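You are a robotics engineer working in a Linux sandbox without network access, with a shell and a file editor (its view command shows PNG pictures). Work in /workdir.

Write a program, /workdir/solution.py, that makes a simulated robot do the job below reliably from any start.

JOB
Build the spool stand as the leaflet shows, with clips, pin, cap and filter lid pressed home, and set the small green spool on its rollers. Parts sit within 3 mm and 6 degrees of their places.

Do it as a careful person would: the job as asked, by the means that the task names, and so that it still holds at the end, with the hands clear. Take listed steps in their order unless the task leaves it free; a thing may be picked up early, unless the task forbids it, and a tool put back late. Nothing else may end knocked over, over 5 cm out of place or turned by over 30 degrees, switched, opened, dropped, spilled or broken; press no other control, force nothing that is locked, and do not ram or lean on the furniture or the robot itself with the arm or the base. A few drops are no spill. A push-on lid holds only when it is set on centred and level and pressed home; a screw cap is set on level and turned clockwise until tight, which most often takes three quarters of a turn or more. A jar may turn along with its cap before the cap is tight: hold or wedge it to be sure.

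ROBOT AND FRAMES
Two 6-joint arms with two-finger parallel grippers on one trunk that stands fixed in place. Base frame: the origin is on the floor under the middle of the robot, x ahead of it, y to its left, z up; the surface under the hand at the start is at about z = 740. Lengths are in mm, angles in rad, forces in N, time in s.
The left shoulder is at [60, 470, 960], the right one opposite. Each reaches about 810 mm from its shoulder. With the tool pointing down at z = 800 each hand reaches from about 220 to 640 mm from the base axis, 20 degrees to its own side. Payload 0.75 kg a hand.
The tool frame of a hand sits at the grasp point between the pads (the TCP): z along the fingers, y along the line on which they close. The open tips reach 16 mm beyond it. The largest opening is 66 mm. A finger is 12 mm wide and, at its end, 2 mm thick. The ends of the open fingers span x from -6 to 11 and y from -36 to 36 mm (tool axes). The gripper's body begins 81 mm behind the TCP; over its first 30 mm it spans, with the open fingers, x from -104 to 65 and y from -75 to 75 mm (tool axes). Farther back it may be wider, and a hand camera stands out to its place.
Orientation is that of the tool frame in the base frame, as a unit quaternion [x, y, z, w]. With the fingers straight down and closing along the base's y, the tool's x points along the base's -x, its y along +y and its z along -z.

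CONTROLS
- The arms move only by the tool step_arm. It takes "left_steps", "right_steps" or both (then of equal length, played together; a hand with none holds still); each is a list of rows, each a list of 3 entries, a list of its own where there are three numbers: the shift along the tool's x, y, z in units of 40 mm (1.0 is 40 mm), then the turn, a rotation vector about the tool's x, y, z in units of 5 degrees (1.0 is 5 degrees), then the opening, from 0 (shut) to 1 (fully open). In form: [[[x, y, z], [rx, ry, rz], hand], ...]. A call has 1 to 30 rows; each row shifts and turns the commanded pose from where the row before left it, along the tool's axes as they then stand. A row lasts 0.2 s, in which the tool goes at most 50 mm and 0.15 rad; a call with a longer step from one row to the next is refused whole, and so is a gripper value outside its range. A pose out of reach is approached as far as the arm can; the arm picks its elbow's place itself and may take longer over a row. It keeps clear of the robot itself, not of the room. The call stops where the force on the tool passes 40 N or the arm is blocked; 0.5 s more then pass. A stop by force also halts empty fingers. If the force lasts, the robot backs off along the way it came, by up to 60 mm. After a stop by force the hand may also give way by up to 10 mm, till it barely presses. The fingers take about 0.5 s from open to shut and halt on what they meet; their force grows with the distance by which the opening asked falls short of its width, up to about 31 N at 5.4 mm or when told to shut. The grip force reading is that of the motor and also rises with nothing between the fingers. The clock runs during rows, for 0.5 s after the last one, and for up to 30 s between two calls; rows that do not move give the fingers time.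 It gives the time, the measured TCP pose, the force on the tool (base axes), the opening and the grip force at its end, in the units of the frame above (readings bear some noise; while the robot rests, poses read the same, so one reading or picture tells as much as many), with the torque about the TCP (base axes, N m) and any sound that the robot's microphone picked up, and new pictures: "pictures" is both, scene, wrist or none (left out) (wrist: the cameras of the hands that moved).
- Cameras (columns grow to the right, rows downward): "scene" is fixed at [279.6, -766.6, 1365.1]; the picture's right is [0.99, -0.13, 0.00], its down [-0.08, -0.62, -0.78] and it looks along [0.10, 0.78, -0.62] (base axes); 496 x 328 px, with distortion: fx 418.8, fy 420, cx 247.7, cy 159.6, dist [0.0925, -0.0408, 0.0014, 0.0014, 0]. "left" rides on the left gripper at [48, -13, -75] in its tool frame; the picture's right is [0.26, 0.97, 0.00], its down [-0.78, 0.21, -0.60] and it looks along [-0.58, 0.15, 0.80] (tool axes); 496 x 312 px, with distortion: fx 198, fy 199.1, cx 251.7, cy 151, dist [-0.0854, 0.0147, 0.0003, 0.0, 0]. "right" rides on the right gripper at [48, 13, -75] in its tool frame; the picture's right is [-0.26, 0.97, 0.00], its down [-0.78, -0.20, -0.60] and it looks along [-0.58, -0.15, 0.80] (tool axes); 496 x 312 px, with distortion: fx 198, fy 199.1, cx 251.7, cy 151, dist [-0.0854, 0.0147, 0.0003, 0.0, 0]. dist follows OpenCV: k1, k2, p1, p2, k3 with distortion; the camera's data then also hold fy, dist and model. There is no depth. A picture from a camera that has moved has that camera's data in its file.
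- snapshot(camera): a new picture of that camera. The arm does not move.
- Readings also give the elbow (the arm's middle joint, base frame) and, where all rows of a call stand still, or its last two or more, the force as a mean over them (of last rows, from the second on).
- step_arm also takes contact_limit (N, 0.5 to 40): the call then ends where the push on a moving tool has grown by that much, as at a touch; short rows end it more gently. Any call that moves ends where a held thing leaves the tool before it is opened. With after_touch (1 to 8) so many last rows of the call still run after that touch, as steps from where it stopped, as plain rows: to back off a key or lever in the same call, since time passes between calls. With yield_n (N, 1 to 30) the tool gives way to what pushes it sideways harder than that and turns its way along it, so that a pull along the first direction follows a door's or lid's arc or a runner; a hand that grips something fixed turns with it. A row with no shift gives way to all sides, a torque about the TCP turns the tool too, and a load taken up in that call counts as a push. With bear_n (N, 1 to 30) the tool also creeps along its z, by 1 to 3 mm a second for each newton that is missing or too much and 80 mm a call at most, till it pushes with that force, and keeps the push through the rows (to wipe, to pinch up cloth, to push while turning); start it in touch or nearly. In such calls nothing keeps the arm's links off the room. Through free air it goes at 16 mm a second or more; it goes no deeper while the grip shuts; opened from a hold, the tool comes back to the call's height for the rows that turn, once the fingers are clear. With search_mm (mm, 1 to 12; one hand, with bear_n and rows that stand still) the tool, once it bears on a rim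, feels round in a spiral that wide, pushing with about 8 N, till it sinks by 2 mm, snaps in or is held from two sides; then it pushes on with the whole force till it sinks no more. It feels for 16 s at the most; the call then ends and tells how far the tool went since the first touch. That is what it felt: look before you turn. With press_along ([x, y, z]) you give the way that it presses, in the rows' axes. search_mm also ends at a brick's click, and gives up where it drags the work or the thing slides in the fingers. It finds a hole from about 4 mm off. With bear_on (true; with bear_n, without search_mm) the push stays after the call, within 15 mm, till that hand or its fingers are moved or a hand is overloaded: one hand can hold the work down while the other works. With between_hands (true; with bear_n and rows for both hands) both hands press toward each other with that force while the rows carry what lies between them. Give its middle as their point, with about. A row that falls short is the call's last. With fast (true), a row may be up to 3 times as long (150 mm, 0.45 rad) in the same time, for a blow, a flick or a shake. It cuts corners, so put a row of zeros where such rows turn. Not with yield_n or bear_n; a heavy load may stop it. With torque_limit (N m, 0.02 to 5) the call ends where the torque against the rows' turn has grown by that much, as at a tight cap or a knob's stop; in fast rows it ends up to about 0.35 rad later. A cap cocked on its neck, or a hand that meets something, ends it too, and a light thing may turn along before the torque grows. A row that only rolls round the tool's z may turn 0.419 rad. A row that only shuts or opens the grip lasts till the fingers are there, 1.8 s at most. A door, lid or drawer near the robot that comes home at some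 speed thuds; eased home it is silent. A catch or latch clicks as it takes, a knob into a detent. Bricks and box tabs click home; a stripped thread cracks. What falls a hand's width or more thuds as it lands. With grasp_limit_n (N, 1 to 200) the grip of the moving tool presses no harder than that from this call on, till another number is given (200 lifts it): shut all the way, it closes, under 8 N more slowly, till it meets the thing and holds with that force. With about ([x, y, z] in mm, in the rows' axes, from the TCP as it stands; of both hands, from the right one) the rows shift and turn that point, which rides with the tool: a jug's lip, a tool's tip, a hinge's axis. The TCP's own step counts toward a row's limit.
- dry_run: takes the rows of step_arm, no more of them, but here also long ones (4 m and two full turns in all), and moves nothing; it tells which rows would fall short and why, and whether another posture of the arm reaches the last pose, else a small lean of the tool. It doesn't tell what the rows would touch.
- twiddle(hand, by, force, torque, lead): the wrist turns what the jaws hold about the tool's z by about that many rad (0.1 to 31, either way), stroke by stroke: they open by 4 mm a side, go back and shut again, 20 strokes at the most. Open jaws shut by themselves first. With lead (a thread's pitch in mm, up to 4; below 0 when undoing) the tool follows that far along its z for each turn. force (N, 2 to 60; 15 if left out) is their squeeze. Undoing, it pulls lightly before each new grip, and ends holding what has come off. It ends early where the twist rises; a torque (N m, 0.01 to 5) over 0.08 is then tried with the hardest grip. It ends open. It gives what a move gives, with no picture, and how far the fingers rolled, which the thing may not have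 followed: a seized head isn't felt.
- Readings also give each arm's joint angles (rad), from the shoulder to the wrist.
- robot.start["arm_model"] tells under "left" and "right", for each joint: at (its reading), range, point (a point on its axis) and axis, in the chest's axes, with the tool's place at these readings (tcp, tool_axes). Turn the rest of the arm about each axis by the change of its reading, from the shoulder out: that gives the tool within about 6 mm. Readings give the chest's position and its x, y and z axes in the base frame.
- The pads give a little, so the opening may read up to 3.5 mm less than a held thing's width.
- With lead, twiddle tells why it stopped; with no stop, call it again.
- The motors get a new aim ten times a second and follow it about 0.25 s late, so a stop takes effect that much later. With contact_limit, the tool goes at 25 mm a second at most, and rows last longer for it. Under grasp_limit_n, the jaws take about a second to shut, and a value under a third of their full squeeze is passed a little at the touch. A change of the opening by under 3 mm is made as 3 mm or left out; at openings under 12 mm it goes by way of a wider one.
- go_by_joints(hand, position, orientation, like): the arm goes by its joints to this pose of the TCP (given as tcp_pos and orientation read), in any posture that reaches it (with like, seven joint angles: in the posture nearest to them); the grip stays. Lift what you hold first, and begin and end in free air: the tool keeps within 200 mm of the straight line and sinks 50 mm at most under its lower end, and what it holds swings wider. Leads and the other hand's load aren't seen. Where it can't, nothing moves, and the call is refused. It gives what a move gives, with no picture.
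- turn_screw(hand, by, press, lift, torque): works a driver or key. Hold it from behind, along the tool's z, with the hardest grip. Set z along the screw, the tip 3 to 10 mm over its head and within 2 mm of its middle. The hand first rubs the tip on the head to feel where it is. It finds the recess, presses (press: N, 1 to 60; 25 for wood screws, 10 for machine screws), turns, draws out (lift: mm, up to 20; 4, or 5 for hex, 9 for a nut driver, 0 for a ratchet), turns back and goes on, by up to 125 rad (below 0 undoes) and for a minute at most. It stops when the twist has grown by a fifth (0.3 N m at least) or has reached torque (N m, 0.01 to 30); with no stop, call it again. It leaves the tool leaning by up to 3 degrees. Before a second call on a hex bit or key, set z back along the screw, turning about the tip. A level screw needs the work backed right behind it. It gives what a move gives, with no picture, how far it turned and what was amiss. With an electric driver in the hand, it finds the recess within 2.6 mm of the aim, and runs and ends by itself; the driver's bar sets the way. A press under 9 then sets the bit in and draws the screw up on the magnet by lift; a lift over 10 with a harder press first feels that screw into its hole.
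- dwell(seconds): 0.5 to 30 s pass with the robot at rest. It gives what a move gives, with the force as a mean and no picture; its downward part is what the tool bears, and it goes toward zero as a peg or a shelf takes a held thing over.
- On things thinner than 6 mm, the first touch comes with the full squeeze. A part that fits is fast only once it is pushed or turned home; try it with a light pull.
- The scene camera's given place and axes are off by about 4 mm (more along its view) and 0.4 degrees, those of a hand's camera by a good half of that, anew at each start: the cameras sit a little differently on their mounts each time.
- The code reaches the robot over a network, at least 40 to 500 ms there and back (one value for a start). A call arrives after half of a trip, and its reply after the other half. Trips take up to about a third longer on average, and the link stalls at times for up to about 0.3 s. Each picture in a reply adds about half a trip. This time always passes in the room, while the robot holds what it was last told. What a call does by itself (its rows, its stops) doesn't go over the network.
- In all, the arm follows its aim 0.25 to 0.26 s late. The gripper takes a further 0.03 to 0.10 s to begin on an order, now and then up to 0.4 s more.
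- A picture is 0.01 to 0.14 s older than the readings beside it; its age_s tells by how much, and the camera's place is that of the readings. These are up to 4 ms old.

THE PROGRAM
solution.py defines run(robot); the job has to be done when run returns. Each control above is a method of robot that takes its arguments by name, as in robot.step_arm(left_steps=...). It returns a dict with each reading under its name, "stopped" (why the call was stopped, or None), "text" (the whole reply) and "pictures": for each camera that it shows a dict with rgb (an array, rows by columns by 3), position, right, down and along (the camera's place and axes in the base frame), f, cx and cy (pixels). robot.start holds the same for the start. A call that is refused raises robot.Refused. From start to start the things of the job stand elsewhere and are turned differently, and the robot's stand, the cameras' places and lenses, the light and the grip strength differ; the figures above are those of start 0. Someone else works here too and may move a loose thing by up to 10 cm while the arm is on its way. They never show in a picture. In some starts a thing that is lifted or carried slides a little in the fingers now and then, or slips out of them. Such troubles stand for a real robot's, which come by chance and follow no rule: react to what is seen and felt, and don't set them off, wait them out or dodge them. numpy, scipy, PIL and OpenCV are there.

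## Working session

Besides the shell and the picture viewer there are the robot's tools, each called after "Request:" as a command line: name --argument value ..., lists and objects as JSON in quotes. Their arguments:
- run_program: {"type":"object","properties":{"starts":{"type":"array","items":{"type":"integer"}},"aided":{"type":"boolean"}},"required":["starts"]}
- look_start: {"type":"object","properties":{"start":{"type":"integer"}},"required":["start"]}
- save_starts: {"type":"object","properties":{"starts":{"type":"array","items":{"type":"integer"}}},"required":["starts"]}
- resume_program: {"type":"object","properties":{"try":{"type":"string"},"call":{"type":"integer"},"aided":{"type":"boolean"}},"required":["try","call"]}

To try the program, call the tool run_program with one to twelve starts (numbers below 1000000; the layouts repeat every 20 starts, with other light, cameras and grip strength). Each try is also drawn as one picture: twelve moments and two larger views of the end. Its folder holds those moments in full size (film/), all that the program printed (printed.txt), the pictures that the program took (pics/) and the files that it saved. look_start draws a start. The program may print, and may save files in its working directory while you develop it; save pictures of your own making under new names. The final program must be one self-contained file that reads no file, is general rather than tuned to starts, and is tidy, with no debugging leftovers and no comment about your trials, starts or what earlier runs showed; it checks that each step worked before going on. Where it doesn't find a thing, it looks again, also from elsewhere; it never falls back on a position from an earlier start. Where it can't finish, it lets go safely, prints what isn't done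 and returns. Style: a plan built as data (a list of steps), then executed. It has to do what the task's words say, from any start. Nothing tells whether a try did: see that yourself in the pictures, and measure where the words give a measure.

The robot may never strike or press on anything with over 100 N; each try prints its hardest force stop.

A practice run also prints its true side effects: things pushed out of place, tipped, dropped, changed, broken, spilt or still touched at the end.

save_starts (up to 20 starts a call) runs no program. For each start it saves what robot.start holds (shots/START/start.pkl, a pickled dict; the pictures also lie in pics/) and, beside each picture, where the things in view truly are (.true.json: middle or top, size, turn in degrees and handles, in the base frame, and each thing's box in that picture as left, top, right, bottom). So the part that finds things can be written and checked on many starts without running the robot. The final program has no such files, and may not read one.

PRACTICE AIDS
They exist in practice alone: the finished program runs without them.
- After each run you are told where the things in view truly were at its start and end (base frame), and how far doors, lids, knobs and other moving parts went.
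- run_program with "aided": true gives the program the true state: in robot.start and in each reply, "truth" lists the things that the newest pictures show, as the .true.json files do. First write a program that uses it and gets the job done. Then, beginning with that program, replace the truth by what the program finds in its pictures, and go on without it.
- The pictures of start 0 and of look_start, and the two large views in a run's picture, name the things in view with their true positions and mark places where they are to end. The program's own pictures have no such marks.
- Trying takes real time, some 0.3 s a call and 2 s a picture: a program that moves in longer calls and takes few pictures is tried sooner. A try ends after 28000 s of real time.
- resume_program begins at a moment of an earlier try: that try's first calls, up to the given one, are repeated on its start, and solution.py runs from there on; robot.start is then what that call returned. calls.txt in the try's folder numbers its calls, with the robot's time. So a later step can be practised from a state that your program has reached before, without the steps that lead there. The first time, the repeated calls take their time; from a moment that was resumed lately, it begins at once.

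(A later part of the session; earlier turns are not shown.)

```bash
cd /workdir && cat src/m_fit.py
```

```text
# ---------------------------------------------------------------- fitting one part

PLAY = spread((0.4, 0.3, 0.3), (1.5, 0.3, 0.3))
IN_SOCKET, ON_ROLLERS = spread((0.4, 0.4, 2), (2.5, 2.5, 1.5)), spread((0.5, 3, 1), (0.3, 0.3, 3))
# Offsets of successive tries: along the camera's view, in which a held part's place is least sure, and across it.
ASIDE = [(0, 0), (0, 0), (1.5, 0), (-1.5, 0), (0, 0), (0, 1.3), (0, -1.3), (3, 0), (-3, 0),
         (1.8, 1.3), (-1.8, -1.3), (1.8, -1.3), (-1.8, 1.3), (0, 0)]
BERTHS = [(x, y) for x in (65, 90) for y in both(24)]


class Fitting:
    """One attempt at one step: a part is chosen, fetched, put in its place, and checked."""

    def __init__(self, shop, step, attempt):
        self.shop, self.sight, self.belief = shop, shop.sight, shop.belief
        self.step, self.part, self.attempt = step, step.part, attempt
        self.hand = self.body = self.grip = self.hold = self.seat = self.origin = None
        self.bed, self.aside, self.slant, self.spare = shop.base, (0, 0), -step.slant, JOINT_SPARE
        self.unseen = 0

    def run(self, candidates):
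        self.choose(candidates)
        self.approach()
        try:
            self.pick()
            self.bring()
            self.insert()
        except (Trouble, self.hand.robot.Refused):
            self.put_back()
            raise
        self.let_go(self.shop.base)
        self.look_after()
        if self.step.tamp and not self.hand.snapped:
            self.tamp()
        self.check()

    def hindrance(self, hand, T, opening, body):
        """A price for working in this pose, rising as the hand nears things or the ends of its reach."""
        if not all(within_reach(hand.side, pose_, self.spare) for pose_ in (T, raised(T, 30), drawn_back(T, 30))):
            return np.inf
        if carry(T, GRIPPER_BODY)[:, 2].min() < TRAY_Z + 14 or drawn_back(T, HAND_LENGTH)[0, 3] < TRUNK_X - 40:
            return np.inf
        q, room = joints_for(hand.side, T), self.shop.clearance(hand, T, opening, body)
        return max(0, 12 - room) ** 2 / 2 + 25 * max(0, 0.9 - q[2]) + 1.5 * abs(q[5]) + overhang(T) / 5

    def seat_price(self, hand, T, grip, body):
        return self.hindrance(hand, T, grip.width + 8, body) + 0.4 * (np.pi - tilt(T)) / DEG

    def grips(self, body):
        return self.part.grips if body.upright else self.part.steep_grips

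    def seats(self, body):
        return self.part.seats(self.step.place)

    def ways(self, hand, body):
        """Each way for a hand to take a body to its place, with its price first."""
        seats = self.seats(body)
        for grip in self.grips(body):
            prices = {}
            for held, price in grip.holds():
                price += self.hindrance(hand, body.pose @ held, grip.opening, body)
                for seat in seats if np.isfinite(price) else []:
                    T = self.shop.base.pose @ seat @ held
                    key = tuple(np.round(T.ravel(), 2))
                    if key not in prices:
                        prices[key] = self.seat_price(hand, T, grip, body)
                    if np.isfinite(prices[key]):
                        yield price + prices[key], hand, body, grip, held, seat

    def choose(self, candidates):
        candidates = [body for body in candidates if body.carrier is self.shop.base] or candidates
        for body in candidates:
            body.value = min((body.value @ spin(Y, roll * DEG) for roll in self.part.rolls), key=tilt)
        for self.spare in np.outer((1, 0.6, 0.3), JOINT_SPARE):
            ways = [way for hand in self.shop.hands.values() for body in candidates for way in self.ways(hand, body)]
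            if ways:
                break
        else:
            raise Trouble("no hand reaches both the part and its place")
        self.spare = 0.6 * self.spare
        _, self.hand, self.body, self.grip, self.hold, self.seat = min(ways, key=lambda way: way[0])
        price = min(way[0] for way in ways)  # dev
        log('==', self.step.name, self.hand.side, 'price %.0f lean %.0f/%.0f' % (price, np.arccos(-(self.body.pose @ self.hold)[2, 2]) / DEG, np.arccos(-(self.seat @ self.hold)[2, 2]) / DEG) + '*' * (self.grip is not self.part.grips[0]))  # dev
        self.shop.use(self.hand.side)

    def spot(self, sees):
        """Whether the part is seen in the newest picture, or else from other sides, from where the hand comes back."""
        hand, here = self.hand, self.hand.pose
        if sees():
            return True
        seen = any(self.shop.look_at(hand, self.body.position[:2], 160, swing) and sees() for swing in (30, -30))
        log('spot', seen); shot(self.shop, hand, self.body.kind + '_spot', True)  # dev
        self.shop.travel(hand, here, here[2, 3])
        return seen

    def sees_loose(self):
        hand, body = self.hand, self.body
        seen = self.sight.track(hand, body, STRAYED)
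        return (not seen or body.kind == "clip") and self.sight.relocate(hand, body) or seen

    def sees_seated(self):
        self.sight.track(self.hand, self.shop.base, NUDGED)
        return self.sight.track_seated(self.hand, self.body, inverse(self.shop.base.pose) @ self.place(),
                                       ON_ROLLERS if self.step.within else IN_SOCKET)

    def approach(self):
        """Goes over the part and makes sure from close by that it is there as believed."""
        hand, body, expected = self.hand, self.body, self.body.pose
        hand.grip, T = self.grip.opening, drawn_back(expected @ self.hold, 50)
        self.shop.travel(hand, lifted(hand.side, T, T[2, 3]), T[2, 3], look=True)
        seen = self.spot(self.sees_loose if body.carrier is None else self.sees_seated)
        off = gap(expected, body.pose)
        log('hover', seen, '%.2f' % self.sight.worth, fmt(off)); shot(self.shop, hand, body.kind + '_hover', True)  # dev
        if not seen:
            self.lose()
        round_ = body.kind not in SYMMETRY and body.upright
        if not seen or np.linalg.norm(off[:2]) > 7 or (abs(off[5]) > 8 * DEG and not round_):
            raise Trouble("the part is not as it was")
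        if round_:
            self.hold = spin(Z, -off[5]) @ self.hold
            self.seat = self.seat @ spin(Z, off[5])

    def lose(self):
        self.shop.forget(self.body)
        self.sight.fallen.add(self.part.kind)

    def pick(self):
        hand, body = self.hand, self.body
        self.origin = body.kind, body.pose
        hand.go(drawn_back(body.pose @ self.hold, 25), body.pose @ self.hold, speed=80, look=True)
        if not self.sight.track(hand, body, STRAYED) and self.sight.missing(hand, body):
            raise Trouble("the part is no longer there")
        log('around', self.sight.worth > 0, '%.2f' % self.sight.worth, fmt(gap(hand.pose, body.pose @ self.hold))); shot(self.shop, hand, body.kind + '_around', True)  # dev
        hand.settle(body.pose @ self.hold, 1.3)
        if np.linalg.norm(gap(hand.pose, body.pose @ self.hold)[:3]) > 6:
            raise Trouble("the fingers do not get round the part")
        hand.set_grip(0, look=True)
        self.belief.doubt(body, spread((1.0, 1.0, 0.2), (0.7, 0.7, 1.5)))
        self.sight.track(hand, body, NUDGED)
        log('shut', hand.opening, hand.reply[hand.side + '_finger_force'], self.sight.worth > 0, '%.2f' % self.sight.worth, fmt(gap(hand.pose, body.pose @ self.hold))); shot(self.shop, hand, body.kind + '_shut', True)  # dev
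        self.expect_held()
        if body.kind != "holder":
            self.sight.vacated.append((body.position, body.shape.radius + 15))
        self.origin, body.kind = (body.kind, body.pose), self.part.kind
        self.belief.hand_over(body, hand)
        self.belief.doubt(body, spread(0.3, 1.0))
        hand.go(raised(hand.pose, 30), speed=80, free=False)
        self.expect_held()

    def expect_held(self):
        if not self.grip.fills(self.hand):
            raise Trouble("the part is not in the fingers")

    def place(self):
        """The part's place in the room, as the part that it rides on stands now."""
        place, guide = self.bed.pose @ self.seat, self.guide()
        if guide is None:
            return place
        return pose((guide.pose @ inverse(self.shop.seats[guide]) @ self.seat)[:3, 3], place[:3, :3])

    def guide(self):
        guides = [body for body in self.shop.seats if body.kind == self.step.rides_on]
        return min(guides, key=lambda body: np.linalg.norm((body.value - self.seat)[:3, 3]), default=None)

    def goal(self, height, along=0.0, slant=0.0):
        """The tool's pose with the part this high above its place; a slant lowers the end that lies along."""
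        T = self.place() @ shift(along) @ spin(Y, slant * DEG) @ inverse(self.body.value)
        return shift(*carry(spin(Z, heading(T)), (*self.aside, height))) @ T

    def entry(self, height):
        """The goal on the way in, on which a slanted part keeps its low corner clear of the seat's end."""
        return self.goal(height, -0.8 * self.slant, self.slant)

    def height(self):
        return self.body.position[2] - self.place()[2, 3]

    def sight_seat(self):
        """Tracks the base and the guide in the newest picture."""
        self.expect_held()
        self.belief.doubt(self.shop.base, spread((0.2, 0.2, 0), (0, 0, 0.1)))
        self.sight.track(self.hand, self.shop.base, NUDGED)
        worths = [self.sight.worth]  # dev
        if self.guide() is not None:
            self.belief.doubt(self.guide(), PLAY / 2)
            self.sight.track(self.hand, self.guide())
            worths += [self.sight.worth]  # dev
        log('seat', ' '.join('%.2f' % w for w in worths), fmt(gap(self.place(), self.body.pose))); shot(self.shop, self.hand, self.body.kind + '_seat', True)  # dev

    def sight_load(self):
        """Tracks the held part in the newest picture; a part that stays out of sight needs a new grip."""
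        self.belief.doubt(self.body, spread((0.1, 0.03, 0.05), (0.1, 0.3, 0.1)))
        self.unseen = 0 if self.sight.track_load(self.hand, self.body) else self.unseen + 1
        log('load %.2f' % self.sight.worth, fmt(gap(inverse(self.hold), self.body.value))); shot(self.shop, self.hand, self.body.kind + '_load', True)  # dev
        if self.unseen > 4 or self.shop.clearance(self.hand, self.goal(self.step.end), self.grip.width, self.body) < 0:
            raise Trouble("the part has shifted in the fingers")

    def above(self):
        return lifted(self.hand.side, self.goal(0), self.goal(self.step.mouth + 32)[2, 3])

    def carry_over(self):
        """Takes the part over its seat, turned another way if it is held so that the planned one has become hard."""
        def price(seat):
            T = self.shop.base.pose @ seat @ inverse(self.body.value)
            return self.seat_price(self.hand, T, self.grip, self.body)

        seat = min([self.seat] + self.part.seats(self.step.place), key=lambda way: price(way) - 30 * (way is self.seat))
        if price(seat) > 250:
            raise Trouble("the place cannot be reached with the part held like this")
        if seat is not self.seat: log('reseat %.0f -> %.0f' % (price(self.seat), price(seat)))  # dev
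        self.seat = seat
        self.shop.use(self.hand.side)
        self.shop.travel(self.hand, self.above(), self.above()[2, 3], look=True)
        self.expect_held()

    def bring(self):
        """Carries the part over its seat, and follows the base if that has been moved meanwhile."""
        self.carry_over()
        self.shop.see_base(self.hand)
        if self.shop.working != self.hand.side or self.astray():
            self.carry_over()

    def astray(self):
        off = gap(self.hand.pose, self.above())
        return np.linalg.norm(off[:2]) > 15 or np.linalg.norm(off[3:]) > 8 * DEG

    def aim(self):
        """From over the seat: looks at the seat and the part, and moves on until the part hangs right."""
        for _ in range(3):
            self.sight_seat()
            self.sight_load()
            if not self.astray():
                return
            self.carry_over()

    def insert(self):
        """Puts the part home, aiming anew whenever it catches; one that keeps wedging in its slot is left to drop."""
        step, presses = self.step, 0
        for retries, self.aside in enumerate(ASIDE):
            if self.enter() and self.lower():
                if not step.press or self.press() or step.tamp:
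                    return
                presses += 1
            if step.rides_on and self.unjam() or step.press and self.ease():
                return
            if step.slant and retries and self.height() < step.mouth - 8:
                return
            self.back_off()
            if presses == 4:
                break
        raise Trouble("the part does not go home")

    def unjam(self):
        """Lets a canted part right itself in its seat, lest it lift its guide; tells whether it then goes home."""
        if self.height() > self.step.mouth - 2:
            return False
        self.hand.slacken()
        self.body.value = inverse(self.hand.pose) @ pose(self.body.position, self.place()[:3, :3])
        log('slack', self.hand.opening, fmt(gap(self.place(), self.body.pose)), self.hand.force, notes(self.hand))  # dev
        return self.lower() and self.press()

    def ease(self):
        """Stops pushing and lifts a little; tells whether the part snapped in just then, and if so lowers it again."""
        self.hand.go(raised(self.hand.pose, 6), speed=30, free=False)
        log('ease', fmt(gap(self.place(), self.body.pose)), self.hand.force, notes(self.hand))  # dev
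        if self.hand.snapped:
            self.hand.go(self.goal(-1), speed=30, free=False)
        return self.hand.snapped

    def back_off(self):
        hand = self.hand
        hand.go(self.entry(self.step.mouth + 7), self.above(), speed=80, look=not hand.adrift, free=not hand.adrift)
        if hand.adrift:
            hand.resync()
            hand.go(self.above(), look=True)

    def sink(self, goal, height, gate):
        """Sends the part down to a height, pushing if it stops just short of the gate; tells whether it passed that."""
        for push, short in ((0, np.inf), (5, 2.5)):
            if 0 < self.height() - gate < short and not self.hand.snapped:
                self.hand.go(goal(self.height() - 2.5 if push else height), speed=30, push=push, free=False)
                log('try', '%.1f' % gate, fmt(gap(self.place(), self.body.pose)), self.hand.force, notes(self.hand))  # dev
                self.expect_held()
        return self.hand.snapped or self.height() < gate

    def enter(self):
        """Lowers the part past its seat's mouth; a slanted one slides to the end to get its other corner in."""
        def at_end(height):
            return self.goal(height, 0.5 * self.slant, self.slant)

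        def elbow_bend(slant):
            return min(joints_for(hand.side, self.goal(step.mouth, slant=slant))[2], 0.7)

        hand, step = self.hand, self.step
        self.aim()
        self.slant = max((-self.slant, self.slant), key=elbow_bend)
        hand.go(self.entry(step.mouth + 7), speed=60, look=True)
        self.sight_seat()
        gate = max(step.mouth - 3.5, step.tight + 2)
        hand.settle(self.entry(step.mouth + 5), (0.8, 0.8, 3))
        log('aim', fmt(gap(self.entry(0), hand.pose)))  # dev
        if step.seek:
            return self.seek(gate)
        entered = self.sink(self.entry, step.mouth - 5.5, gate)
        if entered and self.slant:
            hand.go(at_end(step.mouth - 6), speed=15, free=False)
            return self.sink(at_end, step.mouth - 12, step.mouth - 9)
        return entered

    def seek(self, gate):
        """Sets the part on the mouth of its seat and, unless it drops in at once, feels round for the way in."""
        self.hand.go(self.goal(self.step.mouth - 4), speed=30, free=False)
        log('try', '%.1f' % gate, fmt(gap(self.place(), self.body.pose)), self.hand.force, notes(self.hand))  # dev
        if self.height() > gate:
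            self.hand.feel_round(self.step.seek)
            log('search', '%.1f' % gate, fmt(gap(self.place(), self.body.pose)), self.hand.force, notes(self.hand))  # dev
        self.expect_held()
        return self.hand.snapped or self.height() < gate

    def centre(self, height):
        """Over a seat with play, which will not guide the part, brings it to rest right over its place."""
        if self.step.within and height > self.step.end:
            self.hand.settle(self.goal(height), (self.step.within / 2, self.step.within / 2, 3))

    def lower(self):
        """Takes the part down in stages to where it rests, gets tight or is let go; tells whether it got there."""
        stages = 1 + int(max(self.height() - self.step.end, 0) / 10)
        for height in np.linspace(self.height(), self.step.end, stages + 1)[1:]:
            self.centre(height)
            if not self.sink(self.goal, height - 1.5, height + 2.5):
                return False
        return True

    def bear_down(self, goal, height, force):
        """Pushes harder and harder, till a snap is heard or the fingers slide past; tells whether it snapped."""
        for push in np.arange(8, force + 1, 6):
            if not self.hand.snapped and height() > -6:
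                self.hand.go(goal(height() - 2), speed=30, push=push, free=False)
                log('press', push, fmt(gap(goal(0), self.hand.pose)), self.hand.force, notes(self.hand))  # dev
        return self.hand.snapped

    def press(self):
        self.bear_down(self.goal, self.height, self.step.press)
        self.expect_held()
        return self.hand.snapped

    def tamp(self):
        """Presses a part that stands loose in its seat home with the shut finger tips, as upright as they can."""
        def goal(height, lean):
            tips = hold(spot + height * Z, heading(hand.pose) + np.pi, lean)
            return tips @ shift(np.clip(-35 * lean, -3, 3))

        hand, top = self.hand, self.body.shape.high[2] * Z
        spot = np.r_[carry(self.body.pose, top)[:2], carry(self.place(), top)[2]]
        leans = [lean * DEG for lean in range(0, 46, 3) if within_reach(hand.side, goal(0, lean * DEG))]
        if not leans or self.body.pose[2, 2] < np.cos(7 * DEG):
            raise Trouble("the part does not stand upright in its seat")
        over = partial(goal, lean=leans[0])
        hand.go(over(35), speed=80, free=not hand.adrift)
        hand.set_grip(0)
        hand.resync()
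        hand.settle(over(self.step.tight + 7), 1.2)
        hand.go(over(self.step.tight - 2), speed=30, free=False)
        log('tamp', fmt(gap(over(0), hand.pose)))  # dev
        self.bear_down(over, lambda: gap(over(0), hand.pose)[2], self.step.tamp)
        hand.go(over(15), speed=60, free=False)
        hand.grip = self.grip.opening
        hand.go(over(35), speed=60, look=True)
        self.look_after()

    def let_go(self, carrier):
        hand = self.hand
        if self.body.carrier is hand:
            self.belief.hand_over(self.body, carrier)
        hand.go(hand.pose, free=False)
        hand.set_grip(max(self.grip.width + min(self.grip.room, 12), hand.grip))
        hand.go(drawn_back(hand.pose, 45), speed=80, look=True, free=False)

    def put_back(self):
        """Takes a part that is still in the fingers back to where it came from, and into its rest there."""
        hand, body, (kind, place) = self.hand, self.body, self.origin
        if body.carrier is hand and self.grip.fills(hand):
            self.step = Step("part back in its rest", self.part, (0, 0, 0), max(self.step.mouth, 13), within=2)
            self.bed, self.seat, self.aside = Body(None, place), np.eye(4), (0, 0)
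            self.shop.use(hand.side)
            self.shop.travel(hand, self.above(), 900.0)
            with suppress(Trouble):
                for self.aside in ASIDE:
                    self.centre(self.step.mouth + 4)
                    if self.lower():
                        break
        lost, body.kind = not self.grip.fills(hand), kind
        self.let_go(None)
        if lost:
            self.lose()

    def look_after(self):
        """Tracks the part that has been left in its seat, from its side if a slant would not show end-on."""
        hand, body = self.hand, self.body
        self.shop.use(hand.side)
        body.value = inverse(self.shop.base.pose) @ raised(self.place(), 0 if hand.snapped else self.step.tight)
        if body.kind in ASKEW:
            across = wrap(heading(body.pose) + np.pi / 2 - bearing(hand.side, body.position), np.pi) / DEG
            hand.grip = FULL_OPENING
            self.shop.look_at(hand, body.position[:2], 170, np.clip(across, -50, 50))
        self.unseen = int(not (self.sees_seated() if hand.snapped else self.spot(self.sees_seated)))
        log('left', not self.unseen, '%.2f' % self.sight.worth, fmt(gap(self.seat, body.value)), 'snapped' * hand.snapped); shot(self.shop, hand, body.kind + '_left', True)  # dev

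    def check(self):
        """Makes sure that the part sits in its place; from then on it counts as part of the stand."""
        hand, body, step = self.hand, self.body, self.step
        if step.press and not hand.snapped:
            raise Trouble("the part has not snapped home")
        if not hand.snapped and self.unseen:
            self.lose()
            raise Trouble("the part is not to be seen in its place")
        if not hand.snapped and self.height() > 3:
            raise Trouble("the part stands proud of its place")
        ends = (body.value - self.seat)[1, 3] + np.array(both(0.75 * NOTCH_X)) * body.value[0, 1]
        if step.within and np.abs(ends).max() > step.within + 0.12 * self.attempt:
            raise Trouble("the part sits off its middle")
        self.shop.seats[body] = body.value = self.seat
        self.belief.reset(body, PLAY)


class LayingOut(Fitting):
    """A toppled part is laid on the base, turned so that a steeply leaning hand has room to take it from there."""

    def run(self, candidates):
        self.choose(candidates)
        self.approach()
        try:
            self.pick()
            self.origin = self.body.kind, self.shop.base.pose @ self.seat
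        finally:
            self.put_back()
        self.shop.laid_out = self.body
        self.belief.doubt(self.body, spread((3, 3, 0.5), (1, 1, 3)))
        self.shop.review(self.hand, self.body.position[:2])

    def grips(self, body):
        return self.part.flat_grips

    def seats(self, body):
        def price(seat):
            lying = Body(body.kind, self.shop.base.pose @ seat)
            ways = (way for taker in self.shop.hands.values() for way in onward.ways(taker, lying))
            return min((way[0] for way in ways), default=np.inf)

        onward = Fitting(self.shop, self.step, self.attempt)
        nearest = max(TOPPLED[body.kind], key=lambda attitude: attitude[2, :3] @ body.pose[2, :3])
        level = nearest @ shift(*-body.shape.middle)
        height = -carry(level, body.shape.corners)[:, 2].min()
        seats = [flat(*berth, height, yaw * DEG) @ level for berth in BERTHS for yaw in range(0, 360, 45)]
        prices = [price(seat) for seat in seats]
        return [seat for seat, cost in zip(seats, prices) if cost < min(prices) + 25]
```

```bash
cd /workdir && cat src/k_plan.py src/h_hand.py src/z_main.py
```

```text
# ---------------------------------------------------------------- the plan

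TIPS = np.array([5.4, 0.0, 15.3])


def hold(point, yaw, lean=0.0):
    """The tool's pose with the middle of its finger tips at a point."""
    return shift(*point) @ downward(yaw, lean) @ shift(*-TIPS)


@dataclass
class Grip:
    """A way to hold a part: its width there, how high the finger tips stay, and the tool's angles in degrees.

    The tips may be shifted along the part's x, and go deeper along the tool's z; the fingers open wider by room.
    """
    width: float
    tips: float
    yaws: tuple = range(0, 360, 20)
    shifts: tuple = (0,)
    price: float = 0.0
    leans: tuple = range(-10, 41, 5)
    rolls: tuple = (0,)
    deeper: float = 0.0
    room: float = 22.0

    @property
    def opening(self):
        return min(self.width + self.room, FULL_OPENING)

    def fills(self, hand):
        return not hand.lost and 0.65 * self.width - 1 < hand.opening < self.width + 2.5

    def holds(self):
        """Poses of the tool in the part's frame, each with a price."""
        return [(spin(Y, roll * DEG) @ hold((x, 0, self.tips), yaw * DEG, lean * DEG) @ shift(z=self.deeper),
                 self.price + 0.1 * abs(lean) + 0.3 * abs(x))
                for yaw in self.yaws for lean in self.leans for x in self.shifts for roll in self.rolls]


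@dataclass
class Part:
    """A kind of part: the side on which it is laid out, its grips, and how it may be rolled in its seat.

    Once toppled, it is put in with one of the steep grips; the flat ones serve to lay it out for that.
    """
    kind: str
    side: str
    grips: list
    steep_grips: list = ()
    flat_grips: list = ()
    rolls: tuple = (0,)
    stored_as: str = None

    @property
    def kinds(self):
        return self.kind, self.stored_as

    def seats(self, place):
        """The equivalent poses of the part in its place on the base."""
        return [flat(*place, yaw * DEG) @ spin(Y, roll * DEG)
                for yaw in range(0, 360, SYMMETRY.get(self.kind, 20)) for roll in self.rolls]


LENGTHWISE, CROSSWISE, ALL_ROUND = (0, 180), (90, 270), range(0, 360, 15)
STEEP, FLAT = range(-55, -24, 5), (-110, -100, -90, -80, -70, 70, 80, 90, 100, 110)
CHEEK = Part("cheek", "left", [Grip(7.6, 33, LENGTHWISE, (0, -12, 12))],
             [Grip(7.1, 41, CROSSWISE, both(46), leans=STEEP, room=6)],
             [Grip(52, 0, CROSSWISE, (-26,), leans=FLAT, rolls=(90,), deeper=2, room=14),
              Grip(7.1, 42, CROSSWISE, both(46), price=10, leans=FLAT, deeper=2, room=6)])
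ROLLER = Part("roller", "left", [Grip(22, -6, CROSSWISE)], rolls=range(-30, 31, 5))
CLIP = Part("clip", "right", [Grip(14, 13.5, LENGTHWISE), Grip(17.6, 17, CROSSWISE, price=12)],
            *[[Grip(width, 18, yaws, leans=leans, deeper=2, room=12)
               for width, yaws in ((14, LENGTHWISE), (17.6, CROSSWISE))] for leans in (STEEP, FLAT)])
POT = Part("pot", "right", [Grip(30, 20)])
WAD = Part("wad", "right", [Grip(22, 21)])
LID = Part("lid", "right", [Grip(36, 5)])
PIN = Part("pin", "right", [Grip(8, 17)], stored_as="holder")
PULLEY = Part("pulley", "right", [Grip(32, 2.5)])
CAP = Part("cap", "right", [Grip(16, 4.5)])
SPOOL = Part("spool", "left", [Grip(45, 30, LENGTHWISE)],
             [Grip(52, 0, CROSSWISE, (44,), leans=(-90, -80, 80, 90), rolls=ALL_ROUND[::2], deeper=-7, room=14)],
             rolls=ALL_ROUND)


@dataclass(eq=False)
class Step:
    """One part and its place on the base, with heights above that place.

    At its mouth it first meets its seat, and at fall it is let go. From tight on it has to be pressed: with up to
    press newtons while it is held, and then with up to tamp from above. With a slant (degrees), one corner goes first;
    with seek, the hand feels round that far for a narrow mouth. A seat with play has to be met within so many mm.
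    """
    name: str
    part: Part
    place: tuple
    mouth: float
    tight: float = 0.0
    press: float = 0.0
    tamp: float = 0.0
    fall: float = 0.0
    slant: float = 0.0
    seek: float = 0.0
    within: float = 0.0
    rides_on: str = None

    @property
    def end(self):
        return self.tight + self.fall


PLAN = [
    *[Step("cheek in its slot", CHEEK, (CRADLE_X, y, -14), 18.3, slant=5) for y in both(SLOT_Y)],
    *[Step("roller in its notches", ROLLER, (CRADLE_X + x, 0, 20.7), 31) for x in both(NOTCH_X)],
    *[Step("clip over an axle", CLIP, (CRADLE_X + x, y, 26), 12, tight=3, press=26, rides_on="cheek")
      for x in both(NOTCH_X) for y in both(SLOT_Y)],
    Step("filter pot in its hole", POT, (POT_X, 0, -14), 14),
    Step("wad in the pot", WAD, (POT_X, 0, -4), 24, fall=13),
    Step("lid on the pot", LID, (POT_X, 0, 14), 6, tight=0.5, press=14, tamp=32, seek=3),
    Step("pin in its hole", PIN, (PIN_X, 0, -14), 14, tight=6.5, press=14, tamp=32, seek=3),
    Step("pulley on the pin", PULLEY, (PIN_X, 0, 0), 26, fall=3, seek=3),
    Step("cap on the pin", CAP, (PIN_X, 0, 15.5), 10, tight=5, press=14, tamp=32),
    Step("spool on the rollers", SPOOL, (CRADLE_X, 0, 92.2), 22, within=1.5),
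]

KIT = Counter(step.part.kind for step in PLAN)

# Where a hand looks: x and y (toward its own side), the camera's height, and its swing in degrees.
SURVEY = [(420, 0, 300, 0), (420, 0, 220, 40), (400, 0, 200, -35),
          (430, 300, 260, 0), (460, 300, 250, 40), (430, 300, 240, -40)]
SEARCH = [(x, y, 230, swing) for swing in (15, -35) for x in (340, 490) for y in (0, 150, 300, 450)]


# ---------------------------------------------------------------- hands

FULL_OPENING = 66.0
OFFSET_SIGMA = np.array([0.8, 0.8, 0.8, 2.5, 2.5, 3.0]) * DEG
SLACK_SIGMA = np.array([0.6, 0.8, 0.8, 2.5, 2.5, 2.5]) * 1e-3
DRAG = np.array([[0, -16, -4, 0, -2, -2], [4, 12.5, 6.5, 0, 0, 3]]).T * 1e-3
STIFFNESS = np.array([70, 280, 280, 33, 110, 15]) * 1e3
DRAG_NOISE = np.array([1.0, 2.0, 3.0, 3.0, 4.0, 3.0]) * 1e-3


class Hand:
    """One arm: its readings, its estimated true pose, and moves that allow for the joints' friction."""
    carrier = None

    def __init__(self, robot, side, belief):
        self.robot, self.side, self.belief = robot, side, belief
        self.offsets, self.slack = Angles(np.zeros(6)), Angles(np.zeros(6))
        belief.reset(self.offsets, OFFSET_SIGMA)
        belief.reset(self.slack, SLACK_SIGMA)
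        self.joints, self.mount, self.cast_colour = None, None, None
        self.fingers = [Body((name, side), np.eye(4), self) for name in ("tip", "blade") for side in (1, -1)]
        self.snapped = self.lost = False
        self.take(robot.start)
        self.command, self.grip, self.adrift = self.reading, FULL_OPENING, True
        self.drag, self.drag_cov = DRAG.copy(), np.tile(np.diag([4e-3, 1e-3]) ** 2, (6, 1, 1))
        self.mount = inverse(self.reading) @ self.view.reported
        self.cast_colour = self.view.cast_colour
        self.camera = Body(None, self.mount, self)
        belief.reset(self.camera, spread(3.0, 0.35))

    @property
    def pose(self):
        return tool_pose(self.side, self.joints + self.offsets.value + self.slack.value)

    @property
    def position(self):
        return self.pose[:3, 3]

    def held_up(self, goal):
        """Whether the tool bears on something above this pose."""
        return self.force[2] > 7 and self.position[2] > goal[2, 3] + 1

    def twists(self):
        twists = joint_twists(self.side, self.joints + self.offsets.value)
        return [(self.offsets, twists), (self.slack, twists)]

    def take(self, reply):
        """Takes in the readings and the picture of a reply."""
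        self.reply = reply  # dev
        self.view = None
        self.snapped |= "snap" in reply.get("text", "").partition("heard:")[2].partition("\n")[0]
        self.lost |= "left the tool" in reply.get("text", "")
        self.opening = reply[self.side + "_opening"]
        self.force = np.array(reply.get(self.side + "_mean force", reply[self.side + "_contact_force"]))
        for finger in self.fingers:
            finger.value = shift(y=finger.kind[1] * self.opening / 2)
        turn = Rotation.from_quat(reply[self.side + "_orientation"]).as_matrix()
        if self.side in (reply.get("pictures") or {}):
            self.view = View(reply["pictures"][self.side], self.cast_colour)
            if self.mount is not None:
                turn = (self.view.reported @ inverse(self.mount))[:3, :3]
        self.reading = pose(reply[self.side + "_tcp_pos"], turn)
        before, self.joints = self.joints, joints_for(self.side, self.reading)
        if before is not None:
            kept = np.exp(-np.linalg.norm(self.joints - before) / 0.25)
            self.slack.value = self.slack.value * kept
            self.belief.fade(self.slack, kept)
            self.belief.doubt(self.slack, SLACK_SIGMA * np.sqrt(1 - kept ** 2))
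        return reply

    def aim(self, goal):
        """The joint readings at which the tool truly has this pose."""
        return joints_for(self.side, goal) - self.offsets.value - self.slack.value

    def send(self, commands, look=False, **options):
        """Plays commanded poses as rows, one pose each."""
        for first in range(0, len(commands), 30):
            rows, played = [], [self.command] + commands[first:first + 30]
            for last, command in zip(played, played[1:]):
                step = inverse(last) @ command
                rows.append([list(step[:3, 3] / 40), list(rotvec(step) / DEG / 5), self.grip / FULL_OPENING])
            pictures = {"pictures": "wrist"} if look and first + 30 >= len(commands) else {}
            reply = self.take(self.robot.step_arm(**{self.side + "_steps": rows}, **pictures, **options))
            self.command = played[-1]
            if reply["stopped"] or "out of reach" in reply["text"]:
                self.command = min((nudge(a, gap(a, b) * t) for a, b in zip(played, played[1:])
                                    for t in np.linspace(0, 1, 21)),
                                   key=lambda T: np.linalg.norm(T[:3, 3] - self.reading[:3, 3]))
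                if "measured one" in reply["text"]:
                    self.command = self.resting_command()
                self.drag_cov[:, 0, 0] += 5e-3 ** 2
                self.adrift = True
                return False
        return True

    def resting_command(self, swing=0.0):
        """The command under which the arm, on its way down, would come to rest where it is; the first joint may lag."""
        return tool_pose(self.side, self.joints + self.drag[:, 0] + np.r_[swing, 0.7 * self.drag[1:3, 1], 0, 0, 0])

    def path(self, start, goal, speed):
        """Poses that take the wrist straight to a goal, rolling the way round that it allows."""
        a, b = joints_for(self.side, start), joints_for(self.side, goal)
        roll = (b[0] - a[0]) - (b[5] - a[5]) - (b[3] * np.cos(b[4]) - a[3] * np.cos(a[4]))
        roll += wrap(heading(goal) - heading(start) - roll)
        start, goal = start @ shift(z=-HAND_LENGTH), goal @ shift(z=-HAND_LENGTH)
        step = gap(start, pose(goal[:3, 3], (spin(Z, -roll) @ goal)[:3, :3]))
        count = int(max(np.linalg.norm(step[:3]), 300 * np.hypot(roll, np.linalg.norm(step[3:]))) / (0.2 * speed)) + 1
        return [nudge(nudge(start, step * t), np.r_[0, 0, 0, 0, 0, roll * t]) @ shift(z=HAND_LENGTH)
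                for t in np.arange(1, count + 1) / count]

    def go(self, *goals, speed=150.0, look=False, free=True, push=0.0):
        """Moves through true tool poses, leading each joint by as much as its friction holds it back."""
        start, joints, commands, way = self.pose, self.joints, [], np.zeros(6)
        give = np.r_[-Z, np.cross(self.position, -Z)] @ joint_twists(self.side, joints) * push / STIFFNESS
        for goal in goals:
            for T in self.path(start, goal, speed):
                aim = self.aim(T)
                way, joints = np.clip(0.5 * way + (aim - joints) / 1e-3, -1, 1), aim
                way[0] /= 1 + min(4, ((aim[0] - self.joints[0]) / 0.03) ** 2)
                commands += self.bridge(commands[-1] if commands else self.command,
                                        tool_pose(self.side, aim + give + self.drag[:, 0] + way * self.drag[:, 1]))
            start = goal
        before = self.joints
        arrived = self.send(commands + commands[-1:], look)
        if arrived and free and not push and not self.held_up(goals[-1]):
            self.learn_drag(way, np.abs(self.joints - before).max())
        return arrived

    @staticmethod
    def bridge(last, command):
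        """The command, in as many rows as its distance from the last one asks for."""
        step = gap(last, command)
        count = int(max(np.linalg.norm(step[:3]) / 48, np.linalg.norm(step[3:]) / 0.145)) + 1
        return [nudge(last, step * (k + 1) / count) for k in range(count)]

    def learn_drag(self, way, travel):
        """Updates each joint's sag and friction from how far it came to rest behind its command."""
        behind = joints_for(self.side, self.command) - self.joints
        for drag, cov, lag, sign, noise in zip(self.drag, self.drag_cov, behind, way, DRAG_NOISE):
            cov += np.diag([(0.015 * travel) ** 2 + (0.6 * noise) ** 2, (0.001 * travel) ** 2])
            slope = np.array([1.0, sign])
            gain = cov @ slope / (slope @ cov @ slope + noise ** 2)
            drag += gain * (lag - slope @ drag)
            cov -= np.outer(gain, slope @ cov)

    def settle(self, goal, within, tries=4, look=False):
        """Goes to a pose and corrects until the readings put the tool near enough to it."""
        for _ in range(tries):
            self.go(goal, speed=80.0)
            if (np.abs(gap(self.pose, goal)[:3]) < within).all() or self.held_up(goal):
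                break
        if look:
            self.snapshot()

    def feel_round(self, width):
        """Bears lightly down and spirals till the load sinks in; the force then tells how far off the command is."""
        self.send([self.command] * 2, bear_n=3, search_mm=width, press_along=list(-self.pose[2, :3]))
        self.send([self.command] * 6)
        twist = np.cross(self.position - shoulder(self.side), self.force)[2]
        self.command, self.adrift = self.resting_command(-twist / STIFFNESS[0]), True

    def slacken(self):
        """Stops pushing and barely holds the load for a moment, so that it can swing between the pads."""
        self.go(self.pose, free=False)
        for squeeze in (1, 200):
            self.send([self.command] * 5, grasp_limit_n=squeeze)

    def resync(self):
        """In free air: makes the robot's commanded pose a known one again."""
        if not self.adrift:
            return
        with suppress(self.robot.Refused):
            self.take(self.robot.go_by_joints(hand=self.side, position=list(self.command[:3, 3]),
                                              orientation=list(Rotation.from_matrix(self.command[:3, :3]).as_quat())))
            self.adrift = False

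    def snapshot(self):
        self.send([self.command], look=True)

    def set_grip(self, opening, look=False):
        """Moves the fingers, with no lead left on the joints, so that the arm does not creep meanwhile."""
        self.grip = float(np.clip(opening, 0, FULL_OPENING))
        if not opening:
            self.snapped = self.lost = False
        for _ in range(2):
            still = tool_pose(self.side, self.joints + self.drag[:, 0])
            if self.send(self.bridge(self.command, still) + [still] * 2, look):
                break


# ---------------------------------------------------------------- the job

ATTEMPTS = 8


def carry_out(shop, step, needed):
    """Does one step of the plan, in several attempts if need be."""
    part, near = step.part, np.array([400.0, 0.6 * shoulder(step.part.side)[1]])
    for attempt in range(1, ATTEMPTS + 1):
        fitting = Fitting(shop, step, attempt)
        try:
            shop.find_base(part.side)
            shop.search(part.side, near, partial(shop.knows, needed, part.kinds))
            candidates = shop.loose(*part.kinds)[:needed]
            if not candidates:
                raise Trouble("the part is nowhere to be seen")
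            ready = [body for body in candidates if body.upright or not part.flat_grips or body is shop.laid_out]
            if not ready:
                fitting = LayingOut(shop, step, attempt)
                fitting.run(candidates)
                fitting, ready = Fitting(shop, step, attempt), [shop.laid_out]
            return fitting.run(ready)
        except Trouble as trouble:
            print(f"{step.name}, attempt {attempt}: {trouble}")
            if fitting.body is None or attempt == ATTEMPTS:
                raise
            near = fitting.body.position[:2]
            shop.review(fitting.hand, near)


def due(shop, undone):
    """The steps for the leaflet's next kind of part, the seat farthest from the shoulder first."""
    return sorted((step for step in undone if step.part is undone[0].part),
                  key=lambda step: -np.linalg.norm(carry(shop.base.pose, step.place) - shoulder(step.part.side)))


def run(robot):
    robot = Tap(robot)  # dev
    shop, undone = Shop(robot), list(PLAN)
    try:
        for side in ("right", "left"):
            shop.look_around(side, SURVEY)
        log(' '.join('%s%s' % (b.kind, b.position[:2]) for b in shop.sight.bodies))  # dev
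        shop.position_base()
        while undone:
            dump(shop, 'ck%03d.pkl' % robot.calls)  # dev
            steps = due(shop, undone)
            carry_out(shop, steps[0], len(steps))
            undone.remove(steps[0])
    except (Trouble, robot.Refused) as trouble:
        print(f"Giving up: {trouble}. Not done: {', '.join(step.name for step in undone)}.")
    else:
        print("The spool stand is built and the spool is on its rollers.")
    for hand in shop.hands.values():
        with suppress(robot.Refused):
            shop.park(hand)
    finish(shop)  # dev
```

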